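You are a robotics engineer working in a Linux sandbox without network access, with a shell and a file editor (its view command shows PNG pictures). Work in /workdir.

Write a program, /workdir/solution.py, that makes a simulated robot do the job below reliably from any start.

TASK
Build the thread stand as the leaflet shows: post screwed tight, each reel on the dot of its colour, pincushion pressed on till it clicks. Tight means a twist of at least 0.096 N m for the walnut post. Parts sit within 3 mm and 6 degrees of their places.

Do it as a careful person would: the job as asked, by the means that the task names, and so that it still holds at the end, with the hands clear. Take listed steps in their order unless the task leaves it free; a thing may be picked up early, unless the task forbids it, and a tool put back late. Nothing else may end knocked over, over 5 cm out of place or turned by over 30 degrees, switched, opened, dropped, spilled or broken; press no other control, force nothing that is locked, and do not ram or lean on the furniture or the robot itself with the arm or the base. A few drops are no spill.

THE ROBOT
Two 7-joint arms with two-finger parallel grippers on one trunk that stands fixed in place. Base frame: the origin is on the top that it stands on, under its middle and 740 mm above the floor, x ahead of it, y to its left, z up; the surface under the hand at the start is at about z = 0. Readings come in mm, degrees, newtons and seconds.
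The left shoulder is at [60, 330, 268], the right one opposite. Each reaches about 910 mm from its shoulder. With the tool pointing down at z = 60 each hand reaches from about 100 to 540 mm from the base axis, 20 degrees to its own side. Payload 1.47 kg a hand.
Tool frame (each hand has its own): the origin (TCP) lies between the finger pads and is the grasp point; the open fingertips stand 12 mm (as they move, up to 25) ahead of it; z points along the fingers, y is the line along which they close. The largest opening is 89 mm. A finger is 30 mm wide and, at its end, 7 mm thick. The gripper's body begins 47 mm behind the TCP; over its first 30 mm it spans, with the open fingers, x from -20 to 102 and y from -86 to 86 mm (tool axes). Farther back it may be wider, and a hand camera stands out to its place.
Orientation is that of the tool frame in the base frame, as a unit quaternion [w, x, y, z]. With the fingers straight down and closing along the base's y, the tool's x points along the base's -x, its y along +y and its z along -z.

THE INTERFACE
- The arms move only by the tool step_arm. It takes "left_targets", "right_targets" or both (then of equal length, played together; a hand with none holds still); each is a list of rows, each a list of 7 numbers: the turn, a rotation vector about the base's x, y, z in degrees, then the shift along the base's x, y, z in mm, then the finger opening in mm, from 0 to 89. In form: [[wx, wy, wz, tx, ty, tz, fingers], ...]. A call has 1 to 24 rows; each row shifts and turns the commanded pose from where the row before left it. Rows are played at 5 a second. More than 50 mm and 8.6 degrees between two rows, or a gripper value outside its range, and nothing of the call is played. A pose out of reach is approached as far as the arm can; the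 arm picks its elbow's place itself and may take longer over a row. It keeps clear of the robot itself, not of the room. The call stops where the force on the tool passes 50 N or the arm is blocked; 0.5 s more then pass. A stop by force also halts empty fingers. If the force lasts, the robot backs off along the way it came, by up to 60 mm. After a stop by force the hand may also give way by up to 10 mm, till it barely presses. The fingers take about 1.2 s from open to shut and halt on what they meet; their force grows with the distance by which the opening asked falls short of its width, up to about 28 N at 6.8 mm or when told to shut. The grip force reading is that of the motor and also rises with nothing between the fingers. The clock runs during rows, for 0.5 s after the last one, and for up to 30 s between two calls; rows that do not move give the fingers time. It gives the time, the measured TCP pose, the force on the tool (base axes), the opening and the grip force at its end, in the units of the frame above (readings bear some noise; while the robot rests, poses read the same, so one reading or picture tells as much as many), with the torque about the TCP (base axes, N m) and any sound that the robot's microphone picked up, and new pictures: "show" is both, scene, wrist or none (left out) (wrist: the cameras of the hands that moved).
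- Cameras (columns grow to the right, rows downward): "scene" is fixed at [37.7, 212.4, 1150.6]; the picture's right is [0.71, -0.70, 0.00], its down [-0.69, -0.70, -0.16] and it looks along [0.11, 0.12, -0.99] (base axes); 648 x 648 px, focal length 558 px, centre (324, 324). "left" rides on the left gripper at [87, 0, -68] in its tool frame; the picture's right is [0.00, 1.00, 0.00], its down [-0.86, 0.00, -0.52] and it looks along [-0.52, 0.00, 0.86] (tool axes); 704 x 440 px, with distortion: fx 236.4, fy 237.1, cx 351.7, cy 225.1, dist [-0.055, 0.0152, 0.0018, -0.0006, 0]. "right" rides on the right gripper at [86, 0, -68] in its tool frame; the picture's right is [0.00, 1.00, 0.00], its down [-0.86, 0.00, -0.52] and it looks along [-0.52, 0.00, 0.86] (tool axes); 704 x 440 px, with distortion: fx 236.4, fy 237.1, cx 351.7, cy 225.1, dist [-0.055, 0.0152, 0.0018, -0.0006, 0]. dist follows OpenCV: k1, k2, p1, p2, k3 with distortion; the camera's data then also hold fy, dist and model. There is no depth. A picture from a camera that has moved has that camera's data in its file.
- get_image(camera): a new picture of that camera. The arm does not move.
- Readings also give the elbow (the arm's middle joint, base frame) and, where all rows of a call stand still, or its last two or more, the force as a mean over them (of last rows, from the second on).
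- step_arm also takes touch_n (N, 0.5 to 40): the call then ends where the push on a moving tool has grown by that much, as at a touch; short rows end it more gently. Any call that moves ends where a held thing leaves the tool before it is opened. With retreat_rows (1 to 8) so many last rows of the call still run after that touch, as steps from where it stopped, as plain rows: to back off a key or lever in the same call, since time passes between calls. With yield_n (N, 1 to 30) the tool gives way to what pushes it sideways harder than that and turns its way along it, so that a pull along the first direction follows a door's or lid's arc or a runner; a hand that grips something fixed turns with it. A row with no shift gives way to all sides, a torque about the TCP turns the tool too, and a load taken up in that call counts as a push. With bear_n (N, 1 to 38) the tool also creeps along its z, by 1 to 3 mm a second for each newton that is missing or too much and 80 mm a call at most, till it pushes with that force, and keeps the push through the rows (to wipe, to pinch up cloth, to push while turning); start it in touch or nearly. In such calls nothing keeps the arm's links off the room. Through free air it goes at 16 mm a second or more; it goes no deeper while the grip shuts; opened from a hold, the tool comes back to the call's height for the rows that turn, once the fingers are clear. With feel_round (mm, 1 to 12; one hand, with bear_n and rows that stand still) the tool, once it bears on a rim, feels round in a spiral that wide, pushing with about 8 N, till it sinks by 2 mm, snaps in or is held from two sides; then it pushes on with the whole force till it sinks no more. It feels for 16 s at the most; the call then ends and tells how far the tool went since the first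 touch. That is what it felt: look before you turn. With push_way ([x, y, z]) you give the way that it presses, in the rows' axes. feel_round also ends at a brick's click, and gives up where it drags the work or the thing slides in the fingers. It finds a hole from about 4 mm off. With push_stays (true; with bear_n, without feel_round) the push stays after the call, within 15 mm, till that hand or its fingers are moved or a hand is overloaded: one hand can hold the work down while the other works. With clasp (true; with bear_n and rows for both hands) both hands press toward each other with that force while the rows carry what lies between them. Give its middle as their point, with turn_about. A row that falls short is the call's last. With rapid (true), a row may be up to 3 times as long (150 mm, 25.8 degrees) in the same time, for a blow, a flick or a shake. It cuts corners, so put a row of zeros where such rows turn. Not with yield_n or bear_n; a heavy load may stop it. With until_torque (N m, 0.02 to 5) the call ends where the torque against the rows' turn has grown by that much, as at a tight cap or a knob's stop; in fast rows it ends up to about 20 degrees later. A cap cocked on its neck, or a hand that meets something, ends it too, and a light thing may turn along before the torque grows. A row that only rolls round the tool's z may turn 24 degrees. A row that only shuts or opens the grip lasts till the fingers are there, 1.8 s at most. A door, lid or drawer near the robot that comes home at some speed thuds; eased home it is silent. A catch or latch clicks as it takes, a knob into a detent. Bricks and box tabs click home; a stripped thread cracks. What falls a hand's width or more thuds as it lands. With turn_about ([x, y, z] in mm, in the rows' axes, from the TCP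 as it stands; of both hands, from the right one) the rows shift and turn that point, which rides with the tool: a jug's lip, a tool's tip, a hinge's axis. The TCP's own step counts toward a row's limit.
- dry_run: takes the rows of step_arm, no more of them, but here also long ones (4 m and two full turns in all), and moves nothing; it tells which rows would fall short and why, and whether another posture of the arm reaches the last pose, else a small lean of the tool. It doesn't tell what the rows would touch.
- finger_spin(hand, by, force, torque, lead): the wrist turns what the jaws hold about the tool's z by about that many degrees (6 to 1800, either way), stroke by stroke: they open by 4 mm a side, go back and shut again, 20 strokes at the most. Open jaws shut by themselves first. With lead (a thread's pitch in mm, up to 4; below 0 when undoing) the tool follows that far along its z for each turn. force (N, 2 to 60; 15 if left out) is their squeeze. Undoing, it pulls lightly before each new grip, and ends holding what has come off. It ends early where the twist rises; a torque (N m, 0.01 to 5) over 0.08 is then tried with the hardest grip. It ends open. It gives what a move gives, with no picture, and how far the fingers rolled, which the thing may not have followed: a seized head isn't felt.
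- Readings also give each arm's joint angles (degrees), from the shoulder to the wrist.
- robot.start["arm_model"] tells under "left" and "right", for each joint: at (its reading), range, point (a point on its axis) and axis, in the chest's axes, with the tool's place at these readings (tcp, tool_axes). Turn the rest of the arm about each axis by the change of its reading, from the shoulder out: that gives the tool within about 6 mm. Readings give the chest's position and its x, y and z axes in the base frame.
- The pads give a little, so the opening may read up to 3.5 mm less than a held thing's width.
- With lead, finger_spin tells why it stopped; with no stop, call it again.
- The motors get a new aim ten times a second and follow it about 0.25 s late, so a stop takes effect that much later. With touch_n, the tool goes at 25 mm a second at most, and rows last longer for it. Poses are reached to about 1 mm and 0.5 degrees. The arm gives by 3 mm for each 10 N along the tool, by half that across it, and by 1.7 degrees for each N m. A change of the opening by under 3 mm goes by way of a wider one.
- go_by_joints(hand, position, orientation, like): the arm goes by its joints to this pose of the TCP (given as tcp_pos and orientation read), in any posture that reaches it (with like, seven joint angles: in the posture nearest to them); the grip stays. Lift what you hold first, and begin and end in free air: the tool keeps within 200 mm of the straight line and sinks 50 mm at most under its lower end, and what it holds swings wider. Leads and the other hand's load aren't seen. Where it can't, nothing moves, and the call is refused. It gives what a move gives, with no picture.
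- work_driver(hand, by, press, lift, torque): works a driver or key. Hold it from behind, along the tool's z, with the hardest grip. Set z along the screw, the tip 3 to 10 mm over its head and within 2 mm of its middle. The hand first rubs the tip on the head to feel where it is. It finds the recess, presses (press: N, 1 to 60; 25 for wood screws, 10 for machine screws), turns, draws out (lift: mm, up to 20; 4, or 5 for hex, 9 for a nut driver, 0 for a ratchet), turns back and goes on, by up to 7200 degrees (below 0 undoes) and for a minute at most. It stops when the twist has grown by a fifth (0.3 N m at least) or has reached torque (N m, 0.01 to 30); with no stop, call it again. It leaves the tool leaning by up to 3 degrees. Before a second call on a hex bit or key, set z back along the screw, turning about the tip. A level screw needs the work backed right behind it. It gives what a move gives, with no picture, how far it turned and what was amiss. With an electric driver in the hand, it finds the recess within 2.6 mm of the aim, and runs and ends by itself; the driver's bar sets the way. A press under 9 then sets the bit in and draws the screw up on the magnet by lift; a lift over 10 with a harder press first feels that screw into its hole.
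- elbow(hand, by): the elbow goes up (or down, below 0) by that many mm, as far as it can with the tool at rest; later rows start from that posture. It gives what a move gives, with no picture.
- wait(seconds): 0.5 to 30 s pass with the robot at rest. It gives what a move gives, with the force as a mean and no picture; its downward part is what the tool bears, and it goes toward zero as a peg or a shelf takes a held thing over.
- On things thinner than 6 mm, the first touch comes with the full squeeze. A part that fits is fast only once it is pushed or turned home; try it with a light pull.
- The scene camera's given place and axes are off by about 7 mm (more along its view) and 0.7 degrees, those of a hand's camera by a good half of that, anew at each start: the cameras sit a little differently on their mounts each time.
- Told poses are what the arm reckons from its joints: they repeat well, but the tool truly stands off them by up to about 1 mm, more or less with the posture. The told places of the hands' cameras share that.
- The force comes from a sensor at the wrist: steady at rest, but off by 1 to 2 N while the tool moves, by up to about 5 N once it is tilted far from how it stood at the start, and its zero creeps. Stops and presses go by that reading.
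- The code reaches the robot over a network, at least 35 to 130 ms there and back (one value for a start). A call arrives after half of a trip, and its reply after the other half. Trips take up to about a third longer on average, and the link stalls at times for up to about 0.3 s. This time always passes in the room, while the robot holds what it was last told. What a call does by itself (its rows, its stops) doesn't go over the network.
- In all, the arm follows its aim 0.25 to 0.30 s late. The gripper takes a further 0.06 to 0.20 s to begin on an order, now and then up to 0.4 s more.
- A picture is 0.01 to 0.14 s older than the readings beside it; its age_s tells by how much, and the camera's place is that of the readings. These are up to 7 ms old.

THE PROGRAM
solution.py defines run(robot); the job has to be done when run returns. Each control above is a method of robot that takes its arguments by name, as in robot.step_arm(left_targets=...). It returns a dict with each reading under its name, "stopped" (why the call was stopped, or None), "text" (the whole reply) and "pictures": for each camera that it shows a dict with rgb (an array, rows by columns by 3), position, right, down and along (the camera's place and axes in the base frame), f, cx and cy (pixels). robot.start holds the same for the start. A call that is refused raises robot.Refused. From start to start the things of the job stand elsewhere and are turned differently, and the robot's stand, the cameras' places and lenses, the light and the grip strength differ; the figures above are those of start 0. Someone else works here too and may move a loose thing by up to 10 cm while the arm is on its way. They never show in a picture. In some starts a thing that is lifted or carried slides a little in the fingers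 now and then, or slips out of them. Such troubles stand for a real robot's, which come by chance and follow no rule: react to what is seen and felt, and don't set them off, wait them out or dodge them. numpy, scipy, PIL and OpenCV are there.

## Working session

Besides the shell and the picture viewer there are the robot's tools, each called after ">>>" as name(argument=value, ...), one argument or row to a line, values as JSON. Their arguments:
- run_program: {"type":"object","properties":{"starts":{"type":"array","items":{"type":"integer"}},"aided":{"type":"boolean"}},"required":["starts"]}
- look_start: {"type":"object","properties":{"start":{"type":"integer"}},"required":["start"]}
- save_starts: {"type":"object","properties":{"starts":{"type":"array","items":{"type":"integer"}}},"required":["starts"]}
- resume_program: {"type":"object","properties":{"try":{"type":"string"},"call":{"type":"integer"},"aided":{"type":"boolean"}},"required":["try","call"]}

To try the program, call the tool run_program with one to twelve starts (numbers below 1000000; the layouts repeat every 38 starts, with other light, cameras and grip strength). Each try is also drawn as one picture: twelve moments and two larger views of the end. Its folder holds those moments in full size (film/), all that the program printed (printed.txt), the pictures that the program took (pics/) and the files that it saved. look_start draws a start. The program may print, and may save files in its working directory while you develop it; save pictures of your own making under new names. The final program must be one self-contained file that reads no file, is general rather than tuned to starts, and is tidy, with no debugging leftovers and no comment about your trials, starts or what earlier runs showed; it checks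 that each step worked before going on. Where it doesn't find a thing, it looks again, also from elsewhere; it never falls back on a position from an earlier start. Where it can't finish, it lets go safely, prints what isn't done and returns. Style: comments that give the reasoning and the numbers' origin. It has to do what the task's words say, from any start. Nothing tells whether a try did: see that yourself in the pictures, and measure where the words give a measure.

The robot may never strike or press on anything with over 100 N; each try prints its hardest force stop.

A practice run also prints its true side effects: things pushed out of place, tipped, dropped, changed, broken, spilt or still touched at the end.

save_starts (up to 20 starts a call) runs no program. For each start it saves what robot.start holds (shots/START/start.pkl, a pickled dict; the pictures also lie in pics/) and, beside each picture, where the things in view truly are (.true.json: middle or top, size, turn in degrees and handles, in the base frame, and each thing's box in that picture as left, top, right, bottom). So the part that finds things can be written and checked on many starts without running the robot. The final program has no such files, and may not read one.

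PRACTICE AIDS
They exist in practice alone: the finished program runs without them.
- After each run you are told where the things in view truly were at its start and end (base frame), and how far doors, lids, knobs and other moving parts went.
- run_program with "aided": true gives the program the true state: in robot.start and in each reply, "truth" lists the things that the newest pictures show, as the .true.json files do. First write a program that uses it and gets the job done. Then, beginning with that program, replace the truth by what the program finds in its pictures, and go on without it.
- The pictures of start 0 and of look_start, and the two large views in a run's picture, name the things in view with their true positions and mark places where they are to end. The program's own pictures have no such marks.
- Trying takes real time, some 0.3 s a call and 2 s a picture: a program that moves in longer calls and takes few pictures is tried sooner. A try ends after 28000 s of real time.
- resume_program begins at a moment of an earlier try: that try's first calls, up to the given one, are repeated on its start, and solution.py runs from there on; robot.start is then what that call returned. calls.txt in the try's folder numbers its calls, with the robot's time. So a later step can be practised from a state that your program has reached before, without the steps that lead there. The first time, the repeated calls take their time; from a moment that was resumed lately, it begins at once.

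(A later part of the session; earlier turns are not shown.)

```bash
cd /workdir; cat src/f_sight.py; cat dev/wrap.py dev/h.py
```

```text
# ---------------------------------------------------------------- finding things

def table_grid(step, middle=(425, 0), reach=(575, 850)):
    """Points on the table; by default all that the hands can reach."""
    x, y = (np.arange(c - r, c + r + 0.1, step) for c, r in zip(middle, np.broadcast_to(reach, 2)))
    return np.stack(np.meshgrid(x, y, [0.0], indexing="ij"), axis=-1)[:, :, 0]


def gather(views, points, image_of):
    """What each view shows at these points, and a weight that is 0 where it can't see them and
    grows with the number of pixels that it has for a patch of the table."""
    values, weights = [], []
    for view in views:
        way = (view.camera.p - points) / 400
        values.append(sample(image_of(view), view.project(points)))
        weights.append(view.shows(points) * way[..., 2].clip(0) / np.linalg.norm(way, axis=-1) ** 3)
    return np.array(values), np.array(weights)


def blend(views, points, image_of):
    """The weighted mean of what the views show at these points, and its weight."""
    values, weights = gather(views, points, image_of)
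    total = weights.sum(axis=0)
    return np.einsum("v...c,v...->...c", values, weights / np.maximum(total, 1e-6)), total


def peaks(scores, least, apart):
    """Indices of the local maxima, best first."""
    found = np.argwhere((scores == ndimage.maximum_filter(scores, 2 * apart + 1)) & (scores > least))
    return [tuple(at) for at in found[np.argsort(-scores[tuple(found.T)])]]


def settle(views, shape, pose, spreads, reaches=(4, 2.5, 1.5, 1.5), axes=np.eye(3)):
    """Fits a pose to the edges. `spreads` tell how far it may shift along the axes and turn about them."""
    def moved(x):
        return pose.turned(turn(axes @ x[3:]), shape.middle(pose)).shifted(axes @ x[:3])

    x, support = fit(views, shape, lambda x, view: view.camera.inverse().carrying(moved(x)), spreads, reaches)
    return moved(x), support


def nearest_views(views, point, count):
    return sorted([view for view in views if view.shows(point[None])[0]],
                  key=lambda view: np.linalg.norm(view.camera.p - point))[:count]


def find_foot(views):
    """The foot is where a blue dot faces a yellow one, and a red dot a green one."""
    step = 5
    grid = table_grid(step)
    tones, _ = blend(views, grid + FOOT_TOP * UP, lambda view: view.tones)
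    _, redness, blueness = np.moveaxis(cv2.GaussianBlur(tones, (0, 0), 8 / step), -1, 0)
    yaws, scores = range(0, 360, 10), []
    for yaw in yaws:
        def at(plane, colour):
            return np.roll(plane, -np.round(PEG_CIRCLE * heading(yaw + DOTS[colour])[:2] / step).astype(int), (0, 1))
        scores.append(np.min([at(blueness, "blue") - at(blueness, "yellow"), at(redness, "red") - at(redness, "green"),
                              2 * (at(blueness, "blue") - at(blueness, "red")),
                              2 * (at(redness, "yellow") - at(redness, "green"))], axis=0))
    for cell in peaks(np.max(scores, axis=0), 0.15, 8)[:4]:
        guess = Pose(grid[cell], turn(yaws[np.argmax([score[cell] for score in scores])] * UP))
        for view in nearest_views(views, guess.p + FOOT_TOP * UP, 3):
            pose, support = settle([view], FOOT, guess, [10, 10, 6, 0.01, 0.01, 6], (8, 5, 3, 2, 1.5))
            if support > 0.5:
                return Pose(pose.p * [1, 1, 0], pose.R)
    return None


def calibrate(arm, views, foot):
    """Finds how the arm's camera really sits from pictures of the foot: as the hand turns and
    sinks, an error of the mount would make the foot seem to wander."""
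    def unpack(x):
        return Pose(x[:3], turn(x[3:6])), Pose(foot.p + [*x[6:8], 0], turn(x[8] * UP) @ foot.R)

    def seen_by(x, view):
        lens, pose = unpack(x)
        return view.given.carrying(lens).inverse().carrying(pose)

    x, support = fit(views, FOOT, seen_by, [6, 6, 6, 1, 1, 1, 8, 8, 3], (14, 10, 7, 5, 3, 2, 1.5, 1.5))
    arm.lens, foot = unpack(x)
    return foot, support


def opened(mask, size):
    return cv2.morphologyEx(mask.astype(np.uint8), cv2.MORPH_OPEN, np.ones((size, size))) > 0


def russet(tones):
    """Shade and sheen only make the table's wood more or less yellow, which moves its tone along
    one line. This is the distance from that line towards red: 0.07 to 0.2 on the boards."""
    return tones[..., 1] + 0.55 * tones[..., 2]


def chart(views, anchor):
    """Points on the table top where parts may lie, on its bare stretches, on the boards, and in the
    clutter. The anchor is the place of something round that is known to stand on the table."""
    step = 4
    grid = table_grid(step)
    mosaic, weight = blend(views, grid + BOARD_TOP / 2 * UP, lambda view: np.dstack([view.tones, view.texture]))
    hue = russet(cv2.GaussianBlur(mosaic, (0, 0), 0.7))
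    # Print and cloth are full of edges, and paler than wood.
    _, _, paleness, edges, _ = np.moveaxis(cv2.GaussianBlur(mosaic, (0, 0), 4), -1, 0)
    distance = np.linalg.norm(grid - anchor, axis=-1)
    busy = (edges + paleness.clip(0) > 0.25) & (distance > 1.2 * FOOT.radius)
    # The floor is as red as the boards, so the table is outlined first: the wood that joins on to the anchor.
    patches, _ = ndimage.label(opened((np.abs(hue) < 0.06) & (weight > 0) & ~busy & (distance > FOOT.radius), 9))
    bare = np.isin(patches, patches[distance < 2.5 * FOOT.radius]) & (patches > 0)
    corners = cv2.boxPoints(cv2.minAreaRect(cv2.findNonZero(bare.astype(np.uint8))))
    top = cv2.fillConvexPoly(np.zeros(bare.shape, np.uint8), corners.round().astype(np.int32), 1) > 0
    # Clutter is what is busy over far more than the tier's area. Any of it may be as tall as the leaflet.
    # From afar, the robot's own white arms would be taken for clutter.
    blots, _ = ndimage.label(opened(busy & top & (weight > 0.4), 22))
    cluttered = (np.bincount(blots.ravel())[blots] * step ** 2 > 8 * TIER.radius ** 2) & (blots > 0)
    board = opened((hue >= 0.06) & top & ~cluttered & (distance > FOOT.radius), 9)
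    clutter = grid[::6, ::6][cluttered[::6, ::6]][:, None] + np.linspace(20, 265, 8)[:, None] * UP
    open_top = ndimage.binary_dilation(top, iterations=5) & ~ndimage.binary_dilation(cluttered, iterations=3)
    return grid[open_top], grid[bare], grid[board] + BOARD_TOP * UP, clutter.reshape(-1, 3)


def resting_axes(kind):
    """The ways in which a part of this kind can come to rest."""
    form = KINDS[kind]
    if kind == "tier":
        return [turn(yaw * UP) for yaw in range(0, 180, 15)]
    full_turn = 180 if kind == "reel" else 360
    fallen = [turn(form.lying * heading(azimuth)) for azimuth in range(0, full_turn, 10 if kind == "post" else 20)]
    return [np.eye(3)] + fallen + ([turn([180, 0, 0])] if kind in ("thimble", "pincushion") else [])


def agreement(views, shape, pose, shifts, step):
    """For each shift of the pose, how well the edges in the views run along its outline (-1 to 1)."""
    total, count = np.zeros(len(shifts)), 0
    for view in views:
        middle = shape.middle(pose)
        scale = view.focal[0] / np.linalg.norm(view.camera.p - middle)
        level = int(np.clip(np.log2(step * scale / 0.9), 0, 3))
        spacing = max(1.5 * 2 ** level, scale * (shape.radius + shape.height / 2) / 9)
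        _, pixels, normals = view.trace(shape, view.camera.inverse().carrying(pose), spacing)
        if len(pixels) >= 10:
            places = pixels + (view.project(middle + shifts) - view.project(middle))[:, None]
            ways = np.c_[normals[:, 0] ** 2 - normals[:, 1] ** 2, 2 * normals[:, 0] * normals[:, 1]]
            total += (sample(view.grain(level), places / 2 ** level) * ways).sum(axis=2).mean(axis=1)
            count += 1
    return total / max(count, 1)


def paint(views, shape, pose, lowest, highest):
    """The tones that the views show on this band of the shape."""
    band = shape.skin[(shape.skin[:, 2] >= lowest) & (shape.skin[:, 2] <= highest)]
    tones = [np.zeros((0, 3))]
    for view in views:
        points = pose.outward(band[~shape.covers(band, pose.inward(view.camera.p))])
        tones.append(sample(view.tones, view.project(points[view.shows(points)])))
    return np.vstack(tones)


# What tells each thread's colour, as weights of redness and blueness. Shade only moves a tone
# along the wood's line (see russet), so red and green are judged across that line.
THREADS = {"green": (-1, -0.45), "blue": (0, 0.5), "red": (1, 0.45), "yellow": (0, -0.5)}


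def thread_tint(views, pose):
    """How strongly a reel shows each colour. Blur mixes the flanges' wood into the thread, so
    only the more vivid third of what is seen counts."""
    tints = paint(views, REEL, pose, 8, 34)[:, 1:] @ np.array(list(THREADS.values())).T
    third = len(tints) // 3 + 1
    return tints[np.argsort(-tints.max(axis=1))[:third]].sum(axis=0) / third


def looks_right(views, kind, pose):
    """Walnut is dark where it has no sheen, the cushion is red, and steel is bluer than any wood."""
    tones = paint(views, KINDS[kind].shape, pose, {"pincushion": 20, "post": 15}.get(kind, 0), SHOULDER)
    if len(tones) < 5:
        return False
    redness = np.median(tones[:, 1])
    return {"post": np.percentile(tones[:, 0], 25) < -0.4 and redness > 0.03, "pincushion": redness > 0.13,
            "thimble": np.percentile(tones[:, 2], 90) > 0.05}.get(kind, True)


def polish(views, shape, pose):
    """The best pose near this one, and how well the edges agree with it."""
    pose, _ = settle(views, shape, pose, [3, 3, 1.5, 3, 3, 6])
    if angle_between(pose.axis, UP) < 3.5:
        pose = pose.turned(swing(pose.axis, UP), shape.middle(pose))
        pose, _ = settle(views, shape, pose, [2, 2, 1.5, 0.01, 0.01, 6], (2, 1.5))
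    return agreement(views, shape, pose, np.zeros((1, 3)), 1)[0], pose


def sight(views, kind, around, levels, reach):
    """The likeliest way in which a part of this kind rests near the point, as (agreement, pose)."""
    shape, step = KINDS[kind].shape, 3
    shifts = table_grid(step, (0, 0), reach).reshape(-1, 3)
    guesses = []
    for level, axes in itertools.product(levels, resting_axes(kind)):
        pose = shape.resting(around, level, axes)
        scores = agreement(views, shape, pose, shifts, step)
        guesses.append((scores.max(), pose.shifted(shifts[scores.argmax()])))
    guesses.sort(key=lambda guess: -guess[0])
    upright = [guess for guess in guesses[2:] if guess[1].axis[2] > 0.9]
    polished = [polish(views, shape, pose) for score, pose in guesses[:2] + upright[:1]
                if score > 0.22 and looks_right(views, kind, pose)]
    return max(polished, key=lambda found: found[0], default=(0.0, None))


# ---- development wrapper: log + recorded views
import pickle, time, traceback, re
_LOG = open("log.txt", "w", buffering=1); _REC = []; _ST = {"t": 0, "n": 0, "truth": {}}
def _f(x):
    if isinstance(x, np.ndarray): return "[" + " ".join(f"{v:.1f}" for v in x.ravel()) + "]"
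    if isinstance(x, (float, np.floating)): return f"{x:.2f}"
    if isinstance(x, dict): return " ".join(f"{k}={_f(v)}" for k, v in x.items())
    return str(x).replace("\n", " | ")
def note(*a): print(f"{_ST['t']:.0f}s #{_ST['n']} v{len(_REC)-1}", *map(_f, a), file=_LOG)
def desc(a, t): return f"r{a.radius(t.p):.0f} th{a.bearing(t.p):.0f} roll{wrap(t.azimuth-a.bearing(t.p)):.0f} t{t.tilt:.0f}"
def tail(arm): return ' | '.join(l for l in arm.reply['text'].split('\n') if not re.match('left_|right_|chest|t:',l))[:330]
def sounds(arm): return {k: v for k, v in arm.reply.items() if "sound" in k}
class _Robot:
    def __init__(self, robot): self._r = robot; self.start = robot.start; self.Refused = robot.Refused
    def __getattr__(self, name):
        def call(**k):
            _ST["n"] += 1
            r = getattr(self._r, name)(**k); _ST["t"] = r.get("t", _ST["t"]); _ST["last"] = r
            B = _ST.get("B")
            for a in B.arms if B and name not in ("dry_run", "get_image") else []:
                w = r[a.side + "_gripper_width"]
                if a.load and abs(w - a.width) > 1.2: note("WIDTH", a.load.name, a.width, w, np.array(r[a.side + "_tcp_pos"]), (r.get("stopped") or "")[:90])
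            for l in r["text"].split("\n"):
                if "heard" in l: note("SOUND", l)
            if name == "dry_run" and "short" in r["text"]: note("dry", re.sub(r"(, \d+)+", "", r["text"])[:170])
            return r
        return call
_look = Lookout.look
def _rec(self, arm):
    v = _look(self, arm); r = _ST["last"]; pic = dict(r["pictures"][arm.side])
    pic["rgb"] = cv2.imencode(".png", pic["rgb"])[1]
    _REC.append(dict(side=arm.side, pic=pic, p=arm.pose.p, R=arm.pose.R, w=arm.width, lens=tuple(arm.lens), truth=r.get("truth"), t=_ST["t"], n=_ST["n"],
                     load=arm.load and self.parts.index(arm.load), grasp=arm.grasp and tuple(arm.grasp), joints=arm.joints,
                     parts=[(p.pose and tuple(p.pose), p.fitted) for p in self.parts]))
    _ST["B"] = self
    return v
Lookout.look = _rec
_run = run
def run(robot):
    try: _run(_Robot(robot))
    except Exception: print(traceback.format_exc()[-700:]); note(traceback.format_exc())
    B = _ST.get("B"); note("END", B and [p.name for p in B.parts if not p.fitted], "cpu", time.process_time())
    pickle.dump(dict(views=_REC, chart=B and [q.astype(np.float32) for q in (B.top, B.bare, B.boards, B.clutter)], lens=B and [tuple(a.lens) for a in B.arms]), open("rec.pkl", "wb"))
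import sys,pickle,glob,types,os
sys.path.insert(0,'/workdir')
src=''.join(open(f).read() for f in sorted(glob.glob('/workdir/src/*.py')))
exec(compile(src,'src','exec'),globals())
from PIL import Image
np.set_printoptions(precision=2,suppress=True,linewidth=170)
def fake_arm(side):
    a=Arm.__new__(Arm); a.side=side; a.lens=Pose(np.zeros(3),np.eye(3)); a.shoulder=np.array([60,330 if side=='left' else -330,268.]); a.load=None; a.pillars=[Lathe([(64,0),(64,330)],(60,y)) for y in(330,-330)]+[Lathe([(52,0),(52,130)])]; return a
def load(path):
    D=pickle.load(open(path,'rb')); arms={s:fake_arm(s) for s in('left','right')}; V=[]
    for v in D['views']:
        a=arms[v['side']]; a.pose=Pose(v['p'],v['R']); a.width=v['w']; w=View(v['pic'],a); w.tag=v['tag']; w.target=v.get('target'); V.append(w)
    return V,arms,D['things']
def crop(view,shape,pose,r=None,size=300,draw=True):
    seen=view.camera.inverse().carrying(pose); c=view.pixels(seen.outward([0,0,shape.height/2]))
    if r is None: r=1.25*max(shape.radius,shape.height/2)*236/seen.outward([0,0,shape.height/2])[2]+4
    k=size/(2*r); M=np.array([[k,0,size/2-k*c[0]],[0,k,size/2-k*c[1]]])
    im=cv2.warpAffine(view.rgb,M,(size,size),flags=cv2.INTER_CUBIC)
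    if draw:
        _,px,n=view.trace(shape,seen,2.0)
        for q in px@M[:,:2].T+M[:,2]: cv2.circle(im,(int(q[0]*16),int(q[1]*16)),16,(0,255,255),-1,cv2.LINE_AA,4)
    return im[::-1,::-1]
def sheet(tiles,n,path='/tmp/a.png'):
    h,w=tiles[0].shape[:2]; im=np.zeros((h*((len(tiles)+n-1)//n),w*n,3),np.uint8)
    for i,t in enumerate(tiles): im[(i//n)*h:(i//n+1)*h,(i%n)*w:(i%n+1)*w]=t
    Image.fromarray(im).save(path)
def truth_pose(t):
    return Pose(np.array([*t['centre'][:2],t['foot_top_z'][0]],float),turn([0,0,t['yaw']]))
def load2(s):
    f=f'/workdir/runs/008_start{s}/data.pkl'; L=pickle.load(open('/tmp/lens2.pkl','rb')); V,arms,things=load(f)
    for side,a in arms.items(): a.lens=Pose(*L[f,side])
    return V,arms,things,Pose(*L[f])
S8=[2,4,11,12,14,15,18,22,25,32,36,3]
def _f(x):
    if isinstance(x, np.ndarray): return "[" + " ".join(f"{v:.1f}" for v in x.ravel()) + "]"
    if isinstance(x, (float, np.floating)): return f"{x:.2f}"
    if isinstance(x, dict): return " ".join(f"{k}={_f(v)}" for k, v in x.items())
    return str(x)
QUIET=[False]
def note(*a):
    if not QUIET[0]: print(*map(_f,a))
def desc(a,t): return f"r{a.radius(t.p):.0f} roll{wrap(t.azimuth-a.bearing(t.p)):.0f} t{t.tilt:.0f}"
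def rec(run):
    """recorded views of a run and a Builder in the state of view k"""
    D=pickle.load(open(f'/workdir/runs/{run}/rec.pkl','rb')); s=int(run.split('start')[1])%38
    st=pickle.load(open(f'/workdir/shots/{s}/start.pkl','rb')); B=Builder(types.SimpleNamespace(start=st)); B.top,B.bare,B.boards,B.clutter=[q.astype(float) for q in D['chart']]
    for a,l in zip(B.arms,D['lens']): a.lens=Pose(*l)
    def at(k,state=True):
        v=D['views'][k]; a=B.arms[v['side']=='right']; a.pose=a.told=Pose(v['p'],v['R']); a.width=v['w']
        if state:
            for b in B.arms: b.load=None
            for p,(q,f) in zip(B.parts,v['parts']): p.pose=q and Pose(*q); p.fitted=f
            if v['load']: a.load=B.parts[v['load']]; a.grasp=Pose(*v['grasp'])
        w=View(dict(v['pic'],rgb=cv2.imdecode(v['pic']['rgb'],-1)),a); w.rec=v; return w
    return B,at,D
def overlay(view,items,scale=1):
    im=cv2.resize(view.rgb,None,fx=scale,fy=scale,interpolation=cv2.INTER_CUBIC)
    for shape,pose in items:
        _,px,n=view.trace(shape,view.camera.inverse().carrying(pose),4.0)
        for q in (px+.5)*scale-.5: cv2.circle(im,(int(q[0]*16),int(q[1]*16)),14,(0,255,255),-1,cv2.LINE_AA,4)
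    return im
```

```bash
cd /workdir; cat src/g_lookout.py
```

```text
# ---------------------------------------------------------------- keeping track of the parts

# The least agreement that counts as a sighting from afar. The bigger kinds come first, since a
# small shape also fits on pieces of a big one.
FROM_AFAR = {"tier": 0.5, "pincushion": 0.52, "post": 0.38, "reel": 0.33, "thimble": 0.3}
FROM_NEAR = 0.42
SURVEY_OFFSETS = (15, 0, -12, 8, -6)    # degrees by which one survey's stops differ from another's


def viewpoints(arm, point):
    """Poses from which the arm's camera sees the point from different sides."""
    radius, angle = arm.radius(point), arm.bearing(point)
    if radius > 680:
        return [tool_pose(arm.around(min(radius - 80, 700), angle + aside, 220), angle, 40) for aside in (-9, 0, 9)]
    return [tool_pose(arm.around(np.clip(radius, 240, 600), angle, z), angle + roll)
            for z, roll in ((260, -110), (165, -55), (260, 0), (165, 55), (260, 110))]


class Lookout(Bench):
    """Keeps what is known about the bench up to date, by the hands' cameras."""

    def __init__(self, robot):
        super().__init__(robot)
        self.foot_found = None  # where the foot first stood
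        self.mistakes = []      # (kind, point) of the sightings that a close look did not bear out

    def look(self, arm):
        return View(self.robot.get_image(camera=arm.side)["pictures"][arm.side], arm)

    def heed(self, views, but=None):
        """Tells the views which things may hide the one that is looked for."""
        for view in views:
            view.covering = [(part.shape, part.pose) for part in self.standing(but)]
            if view.arm.load not in (None, but):
                view.covering.append((view.arm.load.shape, view.tool.carrying(view.arm.grasp)))

    def views_from(self, arm, poses):
        arm.opening = WIDE_OPEN
        things, boxes = np.vstack([self.things(), self.clutter]), hand_boxes(WIDE_OPEN)
        return [self.look(arm) for pose in poses if arm_gap(arm, pose, boxes, things) > 20 and self.travel(arm, pose)]

    def views_round(self, point):
        arm = min(self.arms, key=lambda arm: abs(arm.radius(point) - 380))
        self.use(arm, point)
        views = self.views_from(arm, viewpoints(arm, point))
        if not views:
            raise Setback(f"the {arm.side} arm finds no place to look from")
        return views

    def survey(self, offset, least=-75):
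        """Each arm sweeps from the middle to its own side, looking down and ahead by turns."""
        views = []
        for arm in self.arms:
            stops = zip(np.arange(-75, 106, 30) + offset, itertools.cycle([(380, 0), (480, 40)]))
            poses = [tool_pose(arm.around(radius, arm.outward * angle, HIGH), arm.outward * angle, tilt)
                     for angle, (radius, tilt) in stops if least <= angle - offset <= self.swings[arm]]
            if poses:
                self.use(arm, poses[0].p)
                views += self.views_from(arm, poses)
        return views

    def get_bearings(self, offset):
        """Finds the foot, the true mounting of the cameras, the table and the parts."""
        for arm in self.arms:
            self.rise(arm)
        views, reached = self.survey(offset), min(self.swings.values())
        foot = find_foot(views)
        self.top, self.bare, self.boards, self.clutter = chart(views, foot.p if foot else np.zeros(3))
        self.widen_swings()
        note("swings", *self.swings.values(), foot and foot.p)  #DEV
        views += self.survey(offset, reached + 1)
        foot = find_foot(views)
        if foot is None:
            raise Setback("the foot is not to be seen")
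        for arm in reversed(self.arms):
            self.use(arm, foot.p)
            near = self.views_from(arm, viewpoints(arm, foot.p))
            # Views from right above can't tell a turn of the camera from one of the foot; those of the survey can.
            aside = nearest_views([view for view in views if view.arm is arm], foot.p, 3)
            foot, _ = calibrate(arm, near, foot)
            foot, support = calibrate(arm, near + aside, foot)
            note("cal", arm.side, len(near), support, foot.p, arm.lens.p, rotvec(arm.lens.R))  #DEV
            if support < 0.4:
                raise Setback(f"the {arm.side} camera's pictures of the foot do not agree")
            views += near
        self.foot.pose, self.foot_found = foot, foot.p
        self.top, self.bare, self.boards, self.clutter = chart(views, foot.p)
        self.search(views, FROM_AFAR)
        self.name_reels()

    def levels(self, point, kind):
        """The heights of what a part near this point may rest on."""
        levels = [0.0]
        if (np.linalg.norm((self.boards - point)[:, :2], axis=1) < 60).any():
            levels.append(BOARD_TOP)
        for part, top in ((self.foot, FOOT_TOP), (self.tier, TIER_TOP)):
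            if part.pose and part.kind != kind and spread(part.pose.p, point) < part.shape.radius + 15:
                levels.append(part.pose.p[2] + top)
        return levels

    def vacant(self, kind, pose):
        """Whether a sighting is clear of the known parts and of the robot."""
        shape = KINDS[kind].shape
        middle = shape.middle(pose)
        core = 0.6 * pose.outward(shape.skin) + 0.4 * middle
        return (all(part.shape.contains(part.pose.inward(core)).mean() < 0.06 for part in self.standing())
                and cdist([middle[:2]], self.pillars[:, :2]).min() > 20)

    def search(self, views, least, around=None, reach=132):
        """Looks in the views for the parts whose places are not known; with `around`, only within
        reach of that point, by default so far as someone may have moved them."""
        grid = table_grid(4) if around is None else table_grid(4, around[:2], reach)
        texture, _ = blend(views, grid + 22 * UP, lambda view: view.texture)
        top = cKDTree(self.top)
        seeds = [grid[cell] for cell in peaks(cv2.GaussianBlur(texture[..., 1], (0, 0), 1.5), 0.22, 4)
                 if top.query(grid[cell])[0] < 4]
        for kind in least:
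            missing = [part for part in self.parts if part.kind == kind and part.pose is None]
            self.heed(views)
            found = []
            for seed in seeds if missing else []:
                near = nearest_views(views, seed + 20 * UP, 3)
                score, pose = sight(near, kind, seed, self.levels(seed, kind), 45 if kind == "tier" else 27)
                if pose is None:
                    continue
                middle = KINDS[kind].shape.middle(pose)
                score -= 0.12 * sum(other == kind and spread(middle, point) < 15 for other, point in self.mistakes)
                if score > least[kind]:
                    tint = thread_tint(near, pose) if kind == "reel" else np.zeros(4)
                    # Most parts stand, and only thread has a strong colour.
                    found.append((score + 0.06 * (pose.axis[2] > 0.9) + min(tint.max(), 0.2), pose, tint))
            for merit, pose, tint in sorted(found, key=lambda one: -one[0]):
                if missing and self.vacant(kind, pose):
                    part = missing.pop(0)
                    part.pose, part.tint = pose, tint
                    note("found", part.name, merit, part.middle, part.lean, 100 * tint)  #DEV

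    def name_reels(self):
        """Shares the colours out among the loose reels; side by side they are told apart even in deep shade."""
        reels = [part for part in self.standing() + [part for part in self.parts if part.pose is None]
                 if part.colour and not part.fitted]
        columns = [list(THREADS).index(reel.colour) for reel in reels]
        order = max(itertools.permutations(reels), key=lambda order: sum(
            other.tint[column] + 0.005 * (other is reel) for reel, other, column in zip(reels, order, columns)))
        for reel, known in zip(reels, [(other.pose, other.last_seen, other.tint) for other in order]):
            reel.pose, reel.last_seen, reel.tint = known

    def find(self, part):
        """Looks for a part on its pin and round where it last was, then all over the table, from new
        places and with less doubt each time."""
        around, part.last_seen = part.last_seen, None
        if around is not None:
            views, seat = self.views_round(around), part.seat.p
            if spread(around, seat) < 130:
                self.measure_stand(views, part)
                self.heed(views)
                score, pose = sight(views, part.kind, part.seat.p, [seat[2], seat[2] + part.pin], 3)
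                note("on pin", part.name, score, pose and pose.p - part.seat.p)  #DEV
                if score > FROM_NEAR:
                    part.pose = pose
                    return
            self.search(views, dict.fromkeys(FROM_AFAR, FROM_NEAR), around, 220)
            self.name_reels()
        while part.pose is None:
            if part.surveys == len(SURVEY_OFFSETS):
                raise Impasse(f"the {part.name} is not to be seen")
            self.search(self.survey(SURVEY_OFFSETS[part.surveys]),
                        {kind: least - 0.025 * part.surveys for kind, least in FROM_AFAR.items()})
            self.name_reels()
            part.surveys += 1

    def examine(self, views, part):
        """Measures a part in close views. If the latest does not show it there, it is looked for anew."""
        self.heed(views, part)
        middle, (score, pose) = part.middle, polish(views, part.shape, part.pose)
        # One view can hardly tell a part on a board from a bigger one beyond it, so the pose
        # known so far stands unless another is clearly better.
        other = sight(views, part.kind, middle, self.levels(middle, part.kind), 18)
        score, pose = max((max(score, 0) + 0.07, pose), other, key=lambda one: one[0])
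        latest = agreement(views[-1:], part.shape, pose, np.zeros((1, 3)), 1)[0]
        note("examine", part.name, score, latest, part.shape.middle(pose), angle_between(pose.axis, UP))  #DEV
        if min(score, latest + 0.07) < FROM_NEAR:
            self.mistakes.append((part.kind, middle))
            part.lose(middle)
            self.search(views[-1:], {part.kind: FROM_NEAR}, middle)
            self.name_reels()
            raise Setback(f"the {part.name} is not where it was seen")
        part.pose = pose
        if part.colour:
            part.tint = (part.tint + thread_tint(views, pose)) / 2
            note("tint", 100 * part.tint)  #DEV
            self.name_reels()
            if part.pose is not pose:
                raise Setback(f"what seemed to be the {part.name} has another colour")

    def mind_neighbours(self, view, part):
        """Someone may have moved another part into the hand's way."""
        for other in self.standing(part):
            if not other.fitted and spread(other.middle, part.middle) < 190 and view.shows(other.pose.outward(other.shape.skin)).all():
                self.heed([view], other)
                score, _ = polish([view], other.shape, other.pose)
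                note("neighbour", other.name, score)  #DEV
                if score < FROM_AFAR[other.kind]:
                    middle, pose, other.pose = other.middle, other.pose, None
                    self.search([view], {other.kind: FROM_NEAR}, middle)
                    other.pose = other.pose or pose

    def measure_grasp(self, view):
        """Fits the held part, which may have slid down or swung between the pads; tells whether it is seen."""
        arm, tool = view.arm, view.tool
        part, wobble = arm.load, arm.load.form.wobble
        self.heed([view], part)
        start, across = tool.carrying(arm.grasp), tool.R[:, 1]
        axes = np.column_stack([np.cross(across, start.axis), across, start.axis])

        def fitted(guess, spreads, reaches):
            pose, support = settle([view], part.shape, guess, spreads, reaches, axes)
            grasp = tool.inverse().carrying(pose)
            return support * (arm.width > 3 and abs(part.girth(grasp, arm.width) - arm.width) < 5), grasp

        support, grasp = fitted(start, [1.5, 0.5 + wobble / 3, 1, wobble, 0.05, 5], (4, 2.5, 1.5, 1.5))
        first = support  #DEV
        guesses = [(0, 0)] if support > 0.55 else itertools.product(np.arange(0, 20 + part.form.slack, 6), (0, -12, 12, -24, 24))
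        # Seen end on, a swing hardly shows and edges behind the part may feign one, so a change
        # is only believed if it fits clearly better.
        merit = support + 0.1
        for slide, pitch in guesses:
            guess = start.shifted(-slide * UP).turned(turn(pitch * across), tool.outward(15 * UP))
            other = fitted(guess, [2, 0.5 + wobble / 3, 2, wobble, 2, 5], (6, 4, 2.5, 1.5, 1.5))
            if other[0] - abs(pitch) / 400 > merit:
                (support, grasp), merit = other, other[0] - abs(pitch) / 400
        pose = tool.carrying(grasp)  #DEV
        note("grasp", part.name, first, support, arm.width, (part.shape.middle(pose) - part.shape.middle(start)) @ axes, rotvec(pose.R @ start.R.T) @ axes)  #DEV
        if support > 0.3:
            arm.grasp = grasp
        return support > 0.3

    def measure_stand(self, views, part):
        """Fits what the part goes on, and sets the whole stand's place by the top of the part's pin.
        If it is not where it was, it is looked for as far as someone may have moved it."""
        base, spreads, reaches = part.base, [4, 4, 1.2, 0.3, 0.3, 3], (8, 5, 3, 2, 1.5, 1.5)
        self.heed(views, base)
        seen, support = settle(views, base.shape, base.pose, spreads, reaches)
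        note("stand", base.name, support, seen.p - base.pose.p, rotvec(seen.R @ base.pose.R.T))  #DEV
        if support < 0.5:
            shifts = table_grid(3, (0, 0), 27).reshape(-1, 3)
            guesses = [base.pose.turned(turn(yaw * UP), base.pose.p).shifted(seed)
                       for seed in table_grid(50, (0, 0), 100).reshape(-1, 3) for yaw in range(-40, 41, 10)]
            scores = np.array([agreement(views, base.shape, guess, shifts, 3) for guess in guesses])
            fits = [settle(views, base.shape, guesses[k].shifted(shifts[scores[k].argmax()]), spreads, reaches)
                    for k in np.argsort(-scores.max(axis=1))[:8]]
            seen, support = max([(seen, support)] + fits, key=lambda one: one[1])
            note("stand anew", base.name, support, seen.p - base.pose.p, rotvec(seen.R @ base.pose.R.T))  #DEV
        if support < 0.35:
            raise Setback(f"the {base.name} is not where it was")
        level = seen.turned(swing(seen.axis, UP), seen.outward(part.place + part.pin * UP))
        change = level.raised(base.pose.p[2] - level.p[2]).carrying(base.pose.inverse())
        for other in self.parts:
            if other.fitted:
                other.pose = change.carrying(other.pose)

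    def check_seat(self, views, part):
        """Makes sure that the part is seen in its seat."""
        self.measure_stand(views, part)
        self.heed(views, part)
        score, part.pose = polish(views, part.shape, part.seat)
        note("sits", part.name, score, part.middle - part.shape.middle(part.seat), rotvec(part.pose.R @ part.seat.R.T))  #DEV
        if score < 0.35 or not part.seated or not looks_right(views, part.kind, part.pose):
            part.lose(part.seat.p)
            raise Setback(f"the {part.name} is not seen in its seat")
```

```bash
cd /workdir; cat src/h_job.py
```

```text
# ---------------------------------------------------------------- the job

ATTEMPTS = 12
EASY = 2.6          # a transfer that costs more is better split in two, by way of the table
TIGHT = 0.15        # N m: the task asks for 0.096, and the wrist's reading is good to about 0.02
PITCH = 1.25        # mm, of the stud's M8 thread
PEG_ROOM = 150.0    # how far a peg must be from an arm's axis for a hand to get at it
MOST_DRAG = 42.0    # nothing is to end 50 mm out of place


class Builder(Lookout):
    """Takes the steps of the leaflet."""

    def go(self, arm, goal):
        """Travels to the pose, if need be from the plain posture."""
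        if not self.travel(arm, goal):
            self.rise(arm, arm.bearing(goal.p))
            if not self.travel(arm, goal):
                self.snags.append(goal)
                raise Setback(f"the {arm.side} arm finds no way")

    def creep(self, arm, goal, errand):
        """Goes the last stretch slowly, and no farther than to a light touch."""
        if not arm.line(goal, step=5, touch_n=5):
            note("touch", arm.pose.p - goal.p, arm.force, arm.stopped)  #DEV
            self.snags.append(goal)
            raise Setback(f"the hand was stopped on its way to the {errand}")

    def tester(self, arm):
        """A test for poses that asks the robot itself, but not twice about nearly the same pose."""
        verdicts = []

        def reached(tool):
            for other, verdict in verdicts:
                if np.abs(other.R - tool.R).max() < (0.02 if verdict else 0.15) and np.abs(other.p - tool.p).max() < 8:
                    return verdict
            if len(verdicts) < 50:
                verdicts.append((tool, self.reaches(arm, tool)))
                note("reach", verdicts[-1][1], desc(arm, tool))  #DEV
                return verdicts[-1][1]
            return False
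        return reached

    def first_reached(self, arm, choices):
        return next(filter(self.tester(arm), (tool for _, tool in choices)), None)

    def handiest(self, offers, point):
        """The arm and the pose, out of each arm's ranked choices, that is best and within reach."""
        for arm, choices in sorted([offer for offer in offers if offer[1]],
                                   key=lambda offer: offer[1][0][0] + self.parked(offer[0])):
            self.use(arm, point)
            tool = self.first_reached(arm, choices)
            if tool:
                return arm, tool
        raise Setback("neither hand gets at the stand")

    def plan(self, part, staged):
        """The arm and the pick for a part, and whether it can go straight to its seat from there."""
        @functools.cache
        def transfers(arm, direct):
            if direct:
                return self.transfers(arm, part, lambda grasp: self.mountings(arm, part, grasp))
            spots = self.spots(part)
            return self.transfers(arm, part, lambda grasp: self.settings(arm, part, grasp, spots))

        for direct, most in ((True, np.inf if staged else EASY), (False, np.inf), (True, np.inf)):
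            offers = [(arm, [one for one in transfers(arm, direct) if one[0] < most]) for arm in self.arms]
            for arm, options in sorted([offer for offer in offers if offer[1]],
                                       key=lambda offer: offer[1][0][0] + 0.4 * self.parked(offer[0])):
                self.use(arm, part.middle)
                arm.opening = part.opening
                reached = self.tester(arm)
                pick = next((pick for _, pick, put in options if reached(put) and reached(pick)), None)
                note("plan", part.name, arm.side, direct, options[0][0], pick and desc(arm, pick))  #DEV
                if pick:
                    return arm, pick, direct
        # It may not lie as it seemed from afar.
        self.mistakes.append((part.kind, part.middle))
        part.lose(part.middle)
        raise Setback(f"neither hand can take the {part.name}")

    def grip(self, arm, part):
        arm.set_fingers(0)
        width = arm.width
        note("grip", part.name, width, arm.force)  #DEV
        if abs(width - part.form.width) > 5:
            arm.set_fingers(part.opening)
            raise Setback(f"the fingers closed to {width:.0f} mm on the {part.name}")

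    def take(self, arm, part, pick):
        """Looks at the part from afar and from close above, grips it and lifts it."""
        self.go(arm, hover(pick))
        views = []
        for last in (False, True):
            before = part.middle
            views.append(self.look(arm))
            self.examine(views, part)
            aim = pick.shifted(part.middle - before)
            change, pick = min(((np.linalg.norm(tool.p - aim.p) + np.linalg.norm(rotvec(tool.R @ aim.R.T)), tool)
                                for _, tool in part.grasps()), key=lambda one: one[0], default=(np.inf, None))
            if not last:
                self.mind_neighbours(views[0], part)
            if change > 15 or self.hindrance(arm, pick, part.opening, self.things(part)) == np.inf:
                raise Setback(f"the {part.name} does not lie as it seemed")
            if last:
                self.creep(arm, pick, part.name)
            elif not arm.line(self.clear_of(pick, part), step=20):
                self.snags.append(pick)
                raise Setback(f"the hand was stopped above the {part.name}")
        self.grip(arm, part)
        grasp = part.held_by(arm.pose)
        # The pads bring the part to the middle between them.
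        arm.load, arm.grasp = part, grasp.shifted([0, -grasp.outward(part.form.pinch * UP)[1], 0])
        # No part weighs 1 N, so a pull of several means that it is fast or caught.
        if not arm.line(pick.raised(10), step=5, touch_n=7) and arm.width > 3:
            note("pull", arm.pose.p - pick.p, arm.force, arm.stopped)  #DEV
            arm.line(pick, step=5, touch_n=7)
            self.let_go(arm)
            raise Setback(f"the {part.name} does not come up")
        if arm.width < 3 or not arm.line(pick.raised(40), step=10):
            raise Setback(f"the {part.name} did not come up with the hand")

    @staticmethod
    def clear_of(tool, part):
        """The pose raised till the open fingertips are well above the part."""
        top = part.pose.outward(part.shape.skin)[:, 2].max()
        return tool.raised(max(0, top + 8 - tool.outward(fingertip(part.opening) * UP)[2]))

    def let_go(self, arm):
        part = arm.load
        part.pose = arm.pose.carrying(arm.grasp)
        arm.load = None
        arm.set_fingers(part.opening)
        self.back_off(arm, part)

    def back_off(self, arm, part):
        """Goes straight up till the fingers are clear of the part, and on to where it is in full view."""
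        clear, aloof = self.clear_of(arm.told, part), hover(arm.told)
        arm.play(between(arm.told, clear, 12) + between(clear, aloof.raised(max(0, clear.p[2] - aloof.p[2])), 25))

    def set_down(self, arm):
        """Stands the held part on a free spot of the table."""
        part = arm.load
        part.pose = arm.pose.carrying(arm.grasp)
        put = self.first_reached(arm, self.settings(arm, part, arm.grasp, self.spots(part)))
        if put is None:
            self.rise(arm)
            raise Setback(f"there is no place to set the {part.name} down")
        note("set down", part.name, desc(arm, put), put.p)  #DEV
        self.go(arm, put.raised(30 + part.form.slack))
        seen = self.measure_grasp(self.look(arm))
        held = put.carrying(arm.grasp)
        if seen and part.form.steady / 2 < angle_between(held.axis, UP) < 30:
            upright = put.turned(swing(held.axis, UP), held.p)
            put = upright if self.hindrance(arm, upright, part.opening, self.things(part)) < np.inf else put
        put = put.raised(max(-part.shape.bottom(put.carrying(arm.grasp)), -hand_bottom(put, part.opening)))
        if seen:
            arm.line(put.raised(12), step=10)
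        arm.line(put.raised(-5), step=1.5, touch_n=2.5)
        note("set", arm.pose.p - put.p, arm.force, arm.stopped[:40])  #DEV
        self.let_go(arm)
        axes = swing(part.pose.axis, UP) @ part.pose.R if part.lean < 30 else part.pose.R
        part.pose = part.shape.resting(part.middle, 0, axes)

    def mount(self, arm):
        """Carries the held part over its pin, sees how both stand, and puts it on."""
        part = arm.load
        top = max(other.pose.p[2] + other.shape.height for other in self.parts if other.fitted)
        for _ in range(3):
            put = self.first_reached(arm, self.mountings(arm, part, arm.grasp))
            if put is None:
                raise Setback(f"the {part.name} is not held so that it can be put on")
            note("mount", part.name, desc(arm, put))  #DEV
            early = put.carrying(arm.grasp).p[2] - part.seat.p[2]
            put = put.raised(-early)
            self.go(arm, put.raised(max(top + 20 - part.seat.p[2], part.pin + 35 + part.form.slack)))
            for height in (part.pin + 10, part.pin + 3):
                put = self.aim(arm, put)
                if put is None or self.hindrance(arm, put.raised(early), part.opening, self.things(part)) == np.inf:
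                    break
                arm.told = arm.pose
                arm.line(put.raised(max(arm.pose.p[2] - put.p[2], height)), step=10)
                self.creep(arm, put.raised(height), part.base.name)
            else:
                return self.slide_on(arm, put, early)
        raise Setback(f"the {part.name} does not keep its place in the fingers")

    def aim(self, arm, put):
        """Sees the part and its pin in one picture, in which the camera's errors nearly cancel, and
        gives the mounting nearest to the planned one; None if things have changed too much for that."""
        part, view = arm.load, self.look(arm)
        if not self.measure_grasp(view):
            raise Setback(f"the {part.name} is not seen in the hand")
        self.measure_stand([view], part)
        _, new = min(part.mountings(arm.grasp), key=lambda one: one[0] + np.abs(one[1].R - put.R).max(), default=(0, None))
        return new if new and spread(new.p, put.p) < 15 else None

    def slide_on(self, arm, put, early):
        """Lowers the part on its pin, feeling for the hole if it meets the pin's top, and lets go."""
        part = arm.load
        arm.told, arm.clicked = arm.pose, False
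        note("aim", arm.pose.p - put.p, rotvec(arm.pose.R @ put.R.T))  #DEV
        for felt in (False, True):
            level = put.raised(arm.told.p[2] - put.p[2])
            arm.play([level] + between(level, put.raised(early if early > 1 else -3), 2), touch_n=4)
            short = arm.pose.p[2] - put.p[2]
            note("slide", part.name, arm.pose.p - put.p, arm.force, arm.width, arm.stopped[:40])  #DEV
            # Once it is well on its pin it finds its own way down, better than when it is held.
            if felt or short < max(part.pin - 12, early + 2) or arm.width < 3:
                break
            arm.play([arm.told] * 3, bear_n=8, feel_round=4, push_way=[0, 0, -1])
            note("feel", arm.pose.p - put.p, arm.force, tail(arm))  #DEV
            if not (arm.clicked or "sank" in arm.stopped):
                raise Setback(f"the {part.name} does not find its pin")
            arm.told = arm.pose
            put = put.shifted((arm.pose.p - put.p) * [1, 1, 0])
        if part is self.cushion:
            self.press(arm)
        self.let_go(arm)
        self.check_seat([self.look(arm)], part)

    def press(self, arm):
        """Presses no harder than it takes, since the arm also pushes sideways as it gives."""
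        for force in (10, 16, 24, 32):
            if not arm.clicked:
                arm.play([arm.told] * 8, bear_n=force, push_way=[0, 0, -1])
                arm.told = arm.pose
                note("press", force, arm.pose.p, arm.force, tail(arm))  #DEV
        if not arm.clicked:
            raise Setback("the pincushion does not click")

    def screw_post(self):
        """Takes the post's head from straight above and spins it till the twist is reached."""
        post, things = self.post, self.things(self.post)
        height = (post.form.pinch + fingertip(post.form.width) - post.form.depth) * UP
        point = post.seat.outward(height)

        def choices(arm):
            """The fingers sweep round as they spin, and the wrist needs room to roll both ways."""
            azimuths = arm.bearing(point) + np.arange(-90, 91, 30)
            costs = [abs(azimuth - arm.bearing(point)) / 90
                     + sum(self.hindrance(arm, tool_pose(point, azimuth + roll), post.opening, things) for roll in (-60, 0, 60))
                     for azimuth in azimuths]
            return [(costs[k], tool_pose(point, azimuths[k])) for k in np.argsort(costs)]

        arm, grip = self.handiest([(arm, choices(arm)) for arm in self.arms], point)
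        arm.opening = post.opening
        self.go(arm, grip.raised(60))
        self.check_seat([self.look(arm)], post)
        grip = Pose(post.seat.outward(height), grip.R)
        arm.told = arm.pose
        arm.line(grip.raised(60))
        self.creep(arm, grip, "post")
        for _ in range(3):
            arm.call("finger_spin", by=900, force=20, torque=TIGHT, lead=PITCH)
            note("spin", arm.pose.p - grip.p, tail(arm))  #DEV
            tight = "torque asked" in arm.stopped
            if tight:
                break
        arm.set_fingers(post.opening)
        self.back_off(arm, post)
        if not tight:
            # It has not taken the thread, and is to be put on anew.
            post.pose = post.seat.raised(5)
            raise Setback("the post does not get tight")
        post.place, post.pin = BOSS_TOP * UP, STUD_TOP - BOSS_TOP
        self.check_seat([self.look(arm)], post)

    def make_room(self):
        """No hand gets at a peg that is close by an arm's column. The foot is then drawn away by its stud."""
        foot = self.foot

        def room(shift):
            return min(arm.radius(foot.pose.outward(peg) + shift) for arm in self.arms for peg in PEGS.values())

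        if room(0) > PEG_ROOM - 15:
            return
        others, rest = cKDTree(np.vstack([self.things(foot), self.clutter])[:, :2]), self.foot_found - foot.pose.p
        shifts = [rest + length * heading(angle) for angle in range(0, 360, 10) for length in (0, MOST_DRAG - 10, MOST_DRAG)]
        shift = max(shifts, key=lambda shift: room(shift) - 9 * max(0, FOOT.radius + 8 - others.query((foot.pose.p + shift)[:2])[0]))
        pegs = FOOT.skin[(FOOT.skin[:, 2] > BOSS_TOP) & (np.hypot(*FOOT.skin[:, :2].T) > PEG_CIRCLE / 2)]
        things = np.vstack([self.things(foot), foot.pose.outward(pegs)])
        arm, pick = self.handiest([(arm, self.ranked(arm, foot, foot.grasps(), things)) for arm in self.arms], foot.pose.p)
        note("drag", arm.side, desc(arm, pick), shift, room(shift))  #DEV
        arm.opening, before = foot.opening, foot.pose
        self.go(arm, pick.raised(70))
        self.measure_stand([self.look(arm)], self.post)
        pick = pick.shifted(foot.pose.p - before.p)
        arm.line(pick.raised(70))
        self.creep(arm, pick, "stud")
        self.grip(arm, foot)
        arm.line(pick.shifted(shift), step=3)
        note("dragged", arm.pose.p - pick.p, arm.force, arm.stopped)  #DEV
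        foot.pose = foot.pose.shifted((arm.pose.p - pick.p) * [1, 1, 0])
        arm.set_fingers(foot.opening)
        arm.line(arm.told.raised(70), step=12)
        self.measure_stand([self.look(arm)], self.post)
        if spread(foot.pose.p, before.p + shift) > 8:
            raise Setback("the foot did not come along")

    def add(self, part):
        """One step of the leaflet. A part that no hand can take straight to its seat goes by way of the table."""
        if part.pose is None:
            self.find(part)
        for staged in range(4):
            if part.seated:
                break
            arm, pick, direct = self.plan(part, staged)
            self.take(arm, part, pick)
            if direct:
                self.mount(arm)
            else:
                self.set_down(arm)
        if not part.seated:
            raise Setback(f"the {part.name} is not in its seat yet")
        if part is self.post:
            self.screw_post()
        part.pose = Pose(part.seat.p, swing(part.pose.axis, UP) @ part.pose.R)
        part.fitted = True

    def finish(self):
        """A last look at the thimbles, the only parts that nothing holds down; one that is off is put back."""
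        thimbles = [part for part in self.parts if part.kind == "thimble"]
        for part in thimbles:
            if not part.fitted:
                self.add(part)
        views = self.views_round(self.tier.pose.p)
        for part in thimbles:
            self.check_seat(views, part)

    def recover(self):
        """After a setback the hands go up, and a part that is still in the fingers is set down."""
        for arm in self.arms:
            if arm.load:
                # Fingers from which a part has slipped need a moment to shut.
                arm.play([arm.told] * 4)
                if arm.width < 3:
                    arm.load.lose(arm.pose.p)
                    arm.load = None
            if not self.parked(arm):
                arm.line(arm.told.raised(np.clip(200 - arm.told.p[2], 0, 70)), step=10)
            if arm.load:
                self.set_down(arm)

    def insist(self, step, *arguments):
        """Tries a step till it works."""
        for attempt in range(ATTEMPTS):
            try:
                if attempt:
                    self.recover()
                return step(*arguments)
            except Setback as setback:
                print(f"{setback}; trying again")
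                note("SETBACK", setback)  #DEV
        raise Impasse(f"a step failed {ATTEMPTS} times")

    def build(self):
        offsets = itertools.cycle(SURVEY_OFFSETS)
        self.insist(lambda: self.get_bearings(next(offsets) - SURVEY_OFFSETS[0]))
        self.insist(self.make_room)
        for part in self.parts[1:]:
            self.insist(self.add, part)
        self.insist(self.finish)

    def leave(self):
        """Empties the hands without letting anything fall, and takes them clear."""
        for arm in self.arms:
            with contextlib.suppress(Setback):
                if arm.load:
                    self.recover()
            with contextlib.suppress(Setback):
                if arm.load:
                    arm.line(arm.told.raised(-arm.told.p[2]), step=4, touch_n=3)
                    self.let_go(arm)
                self.park(arm)


def run(robot):
    builder = Builder(robot)
    try:
        builder.build()
    except Impasse as impasse:
        print(f"Giving up: {impasse}.")
        note("IMPASSE", impasse)  #DEV
    builder.leave()
    undone = [part.name for part in builder.parts if not part.fitted]
    print(f"Not put on: {', '.join(undone)}." if undone else "The thread stand is built.")
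```

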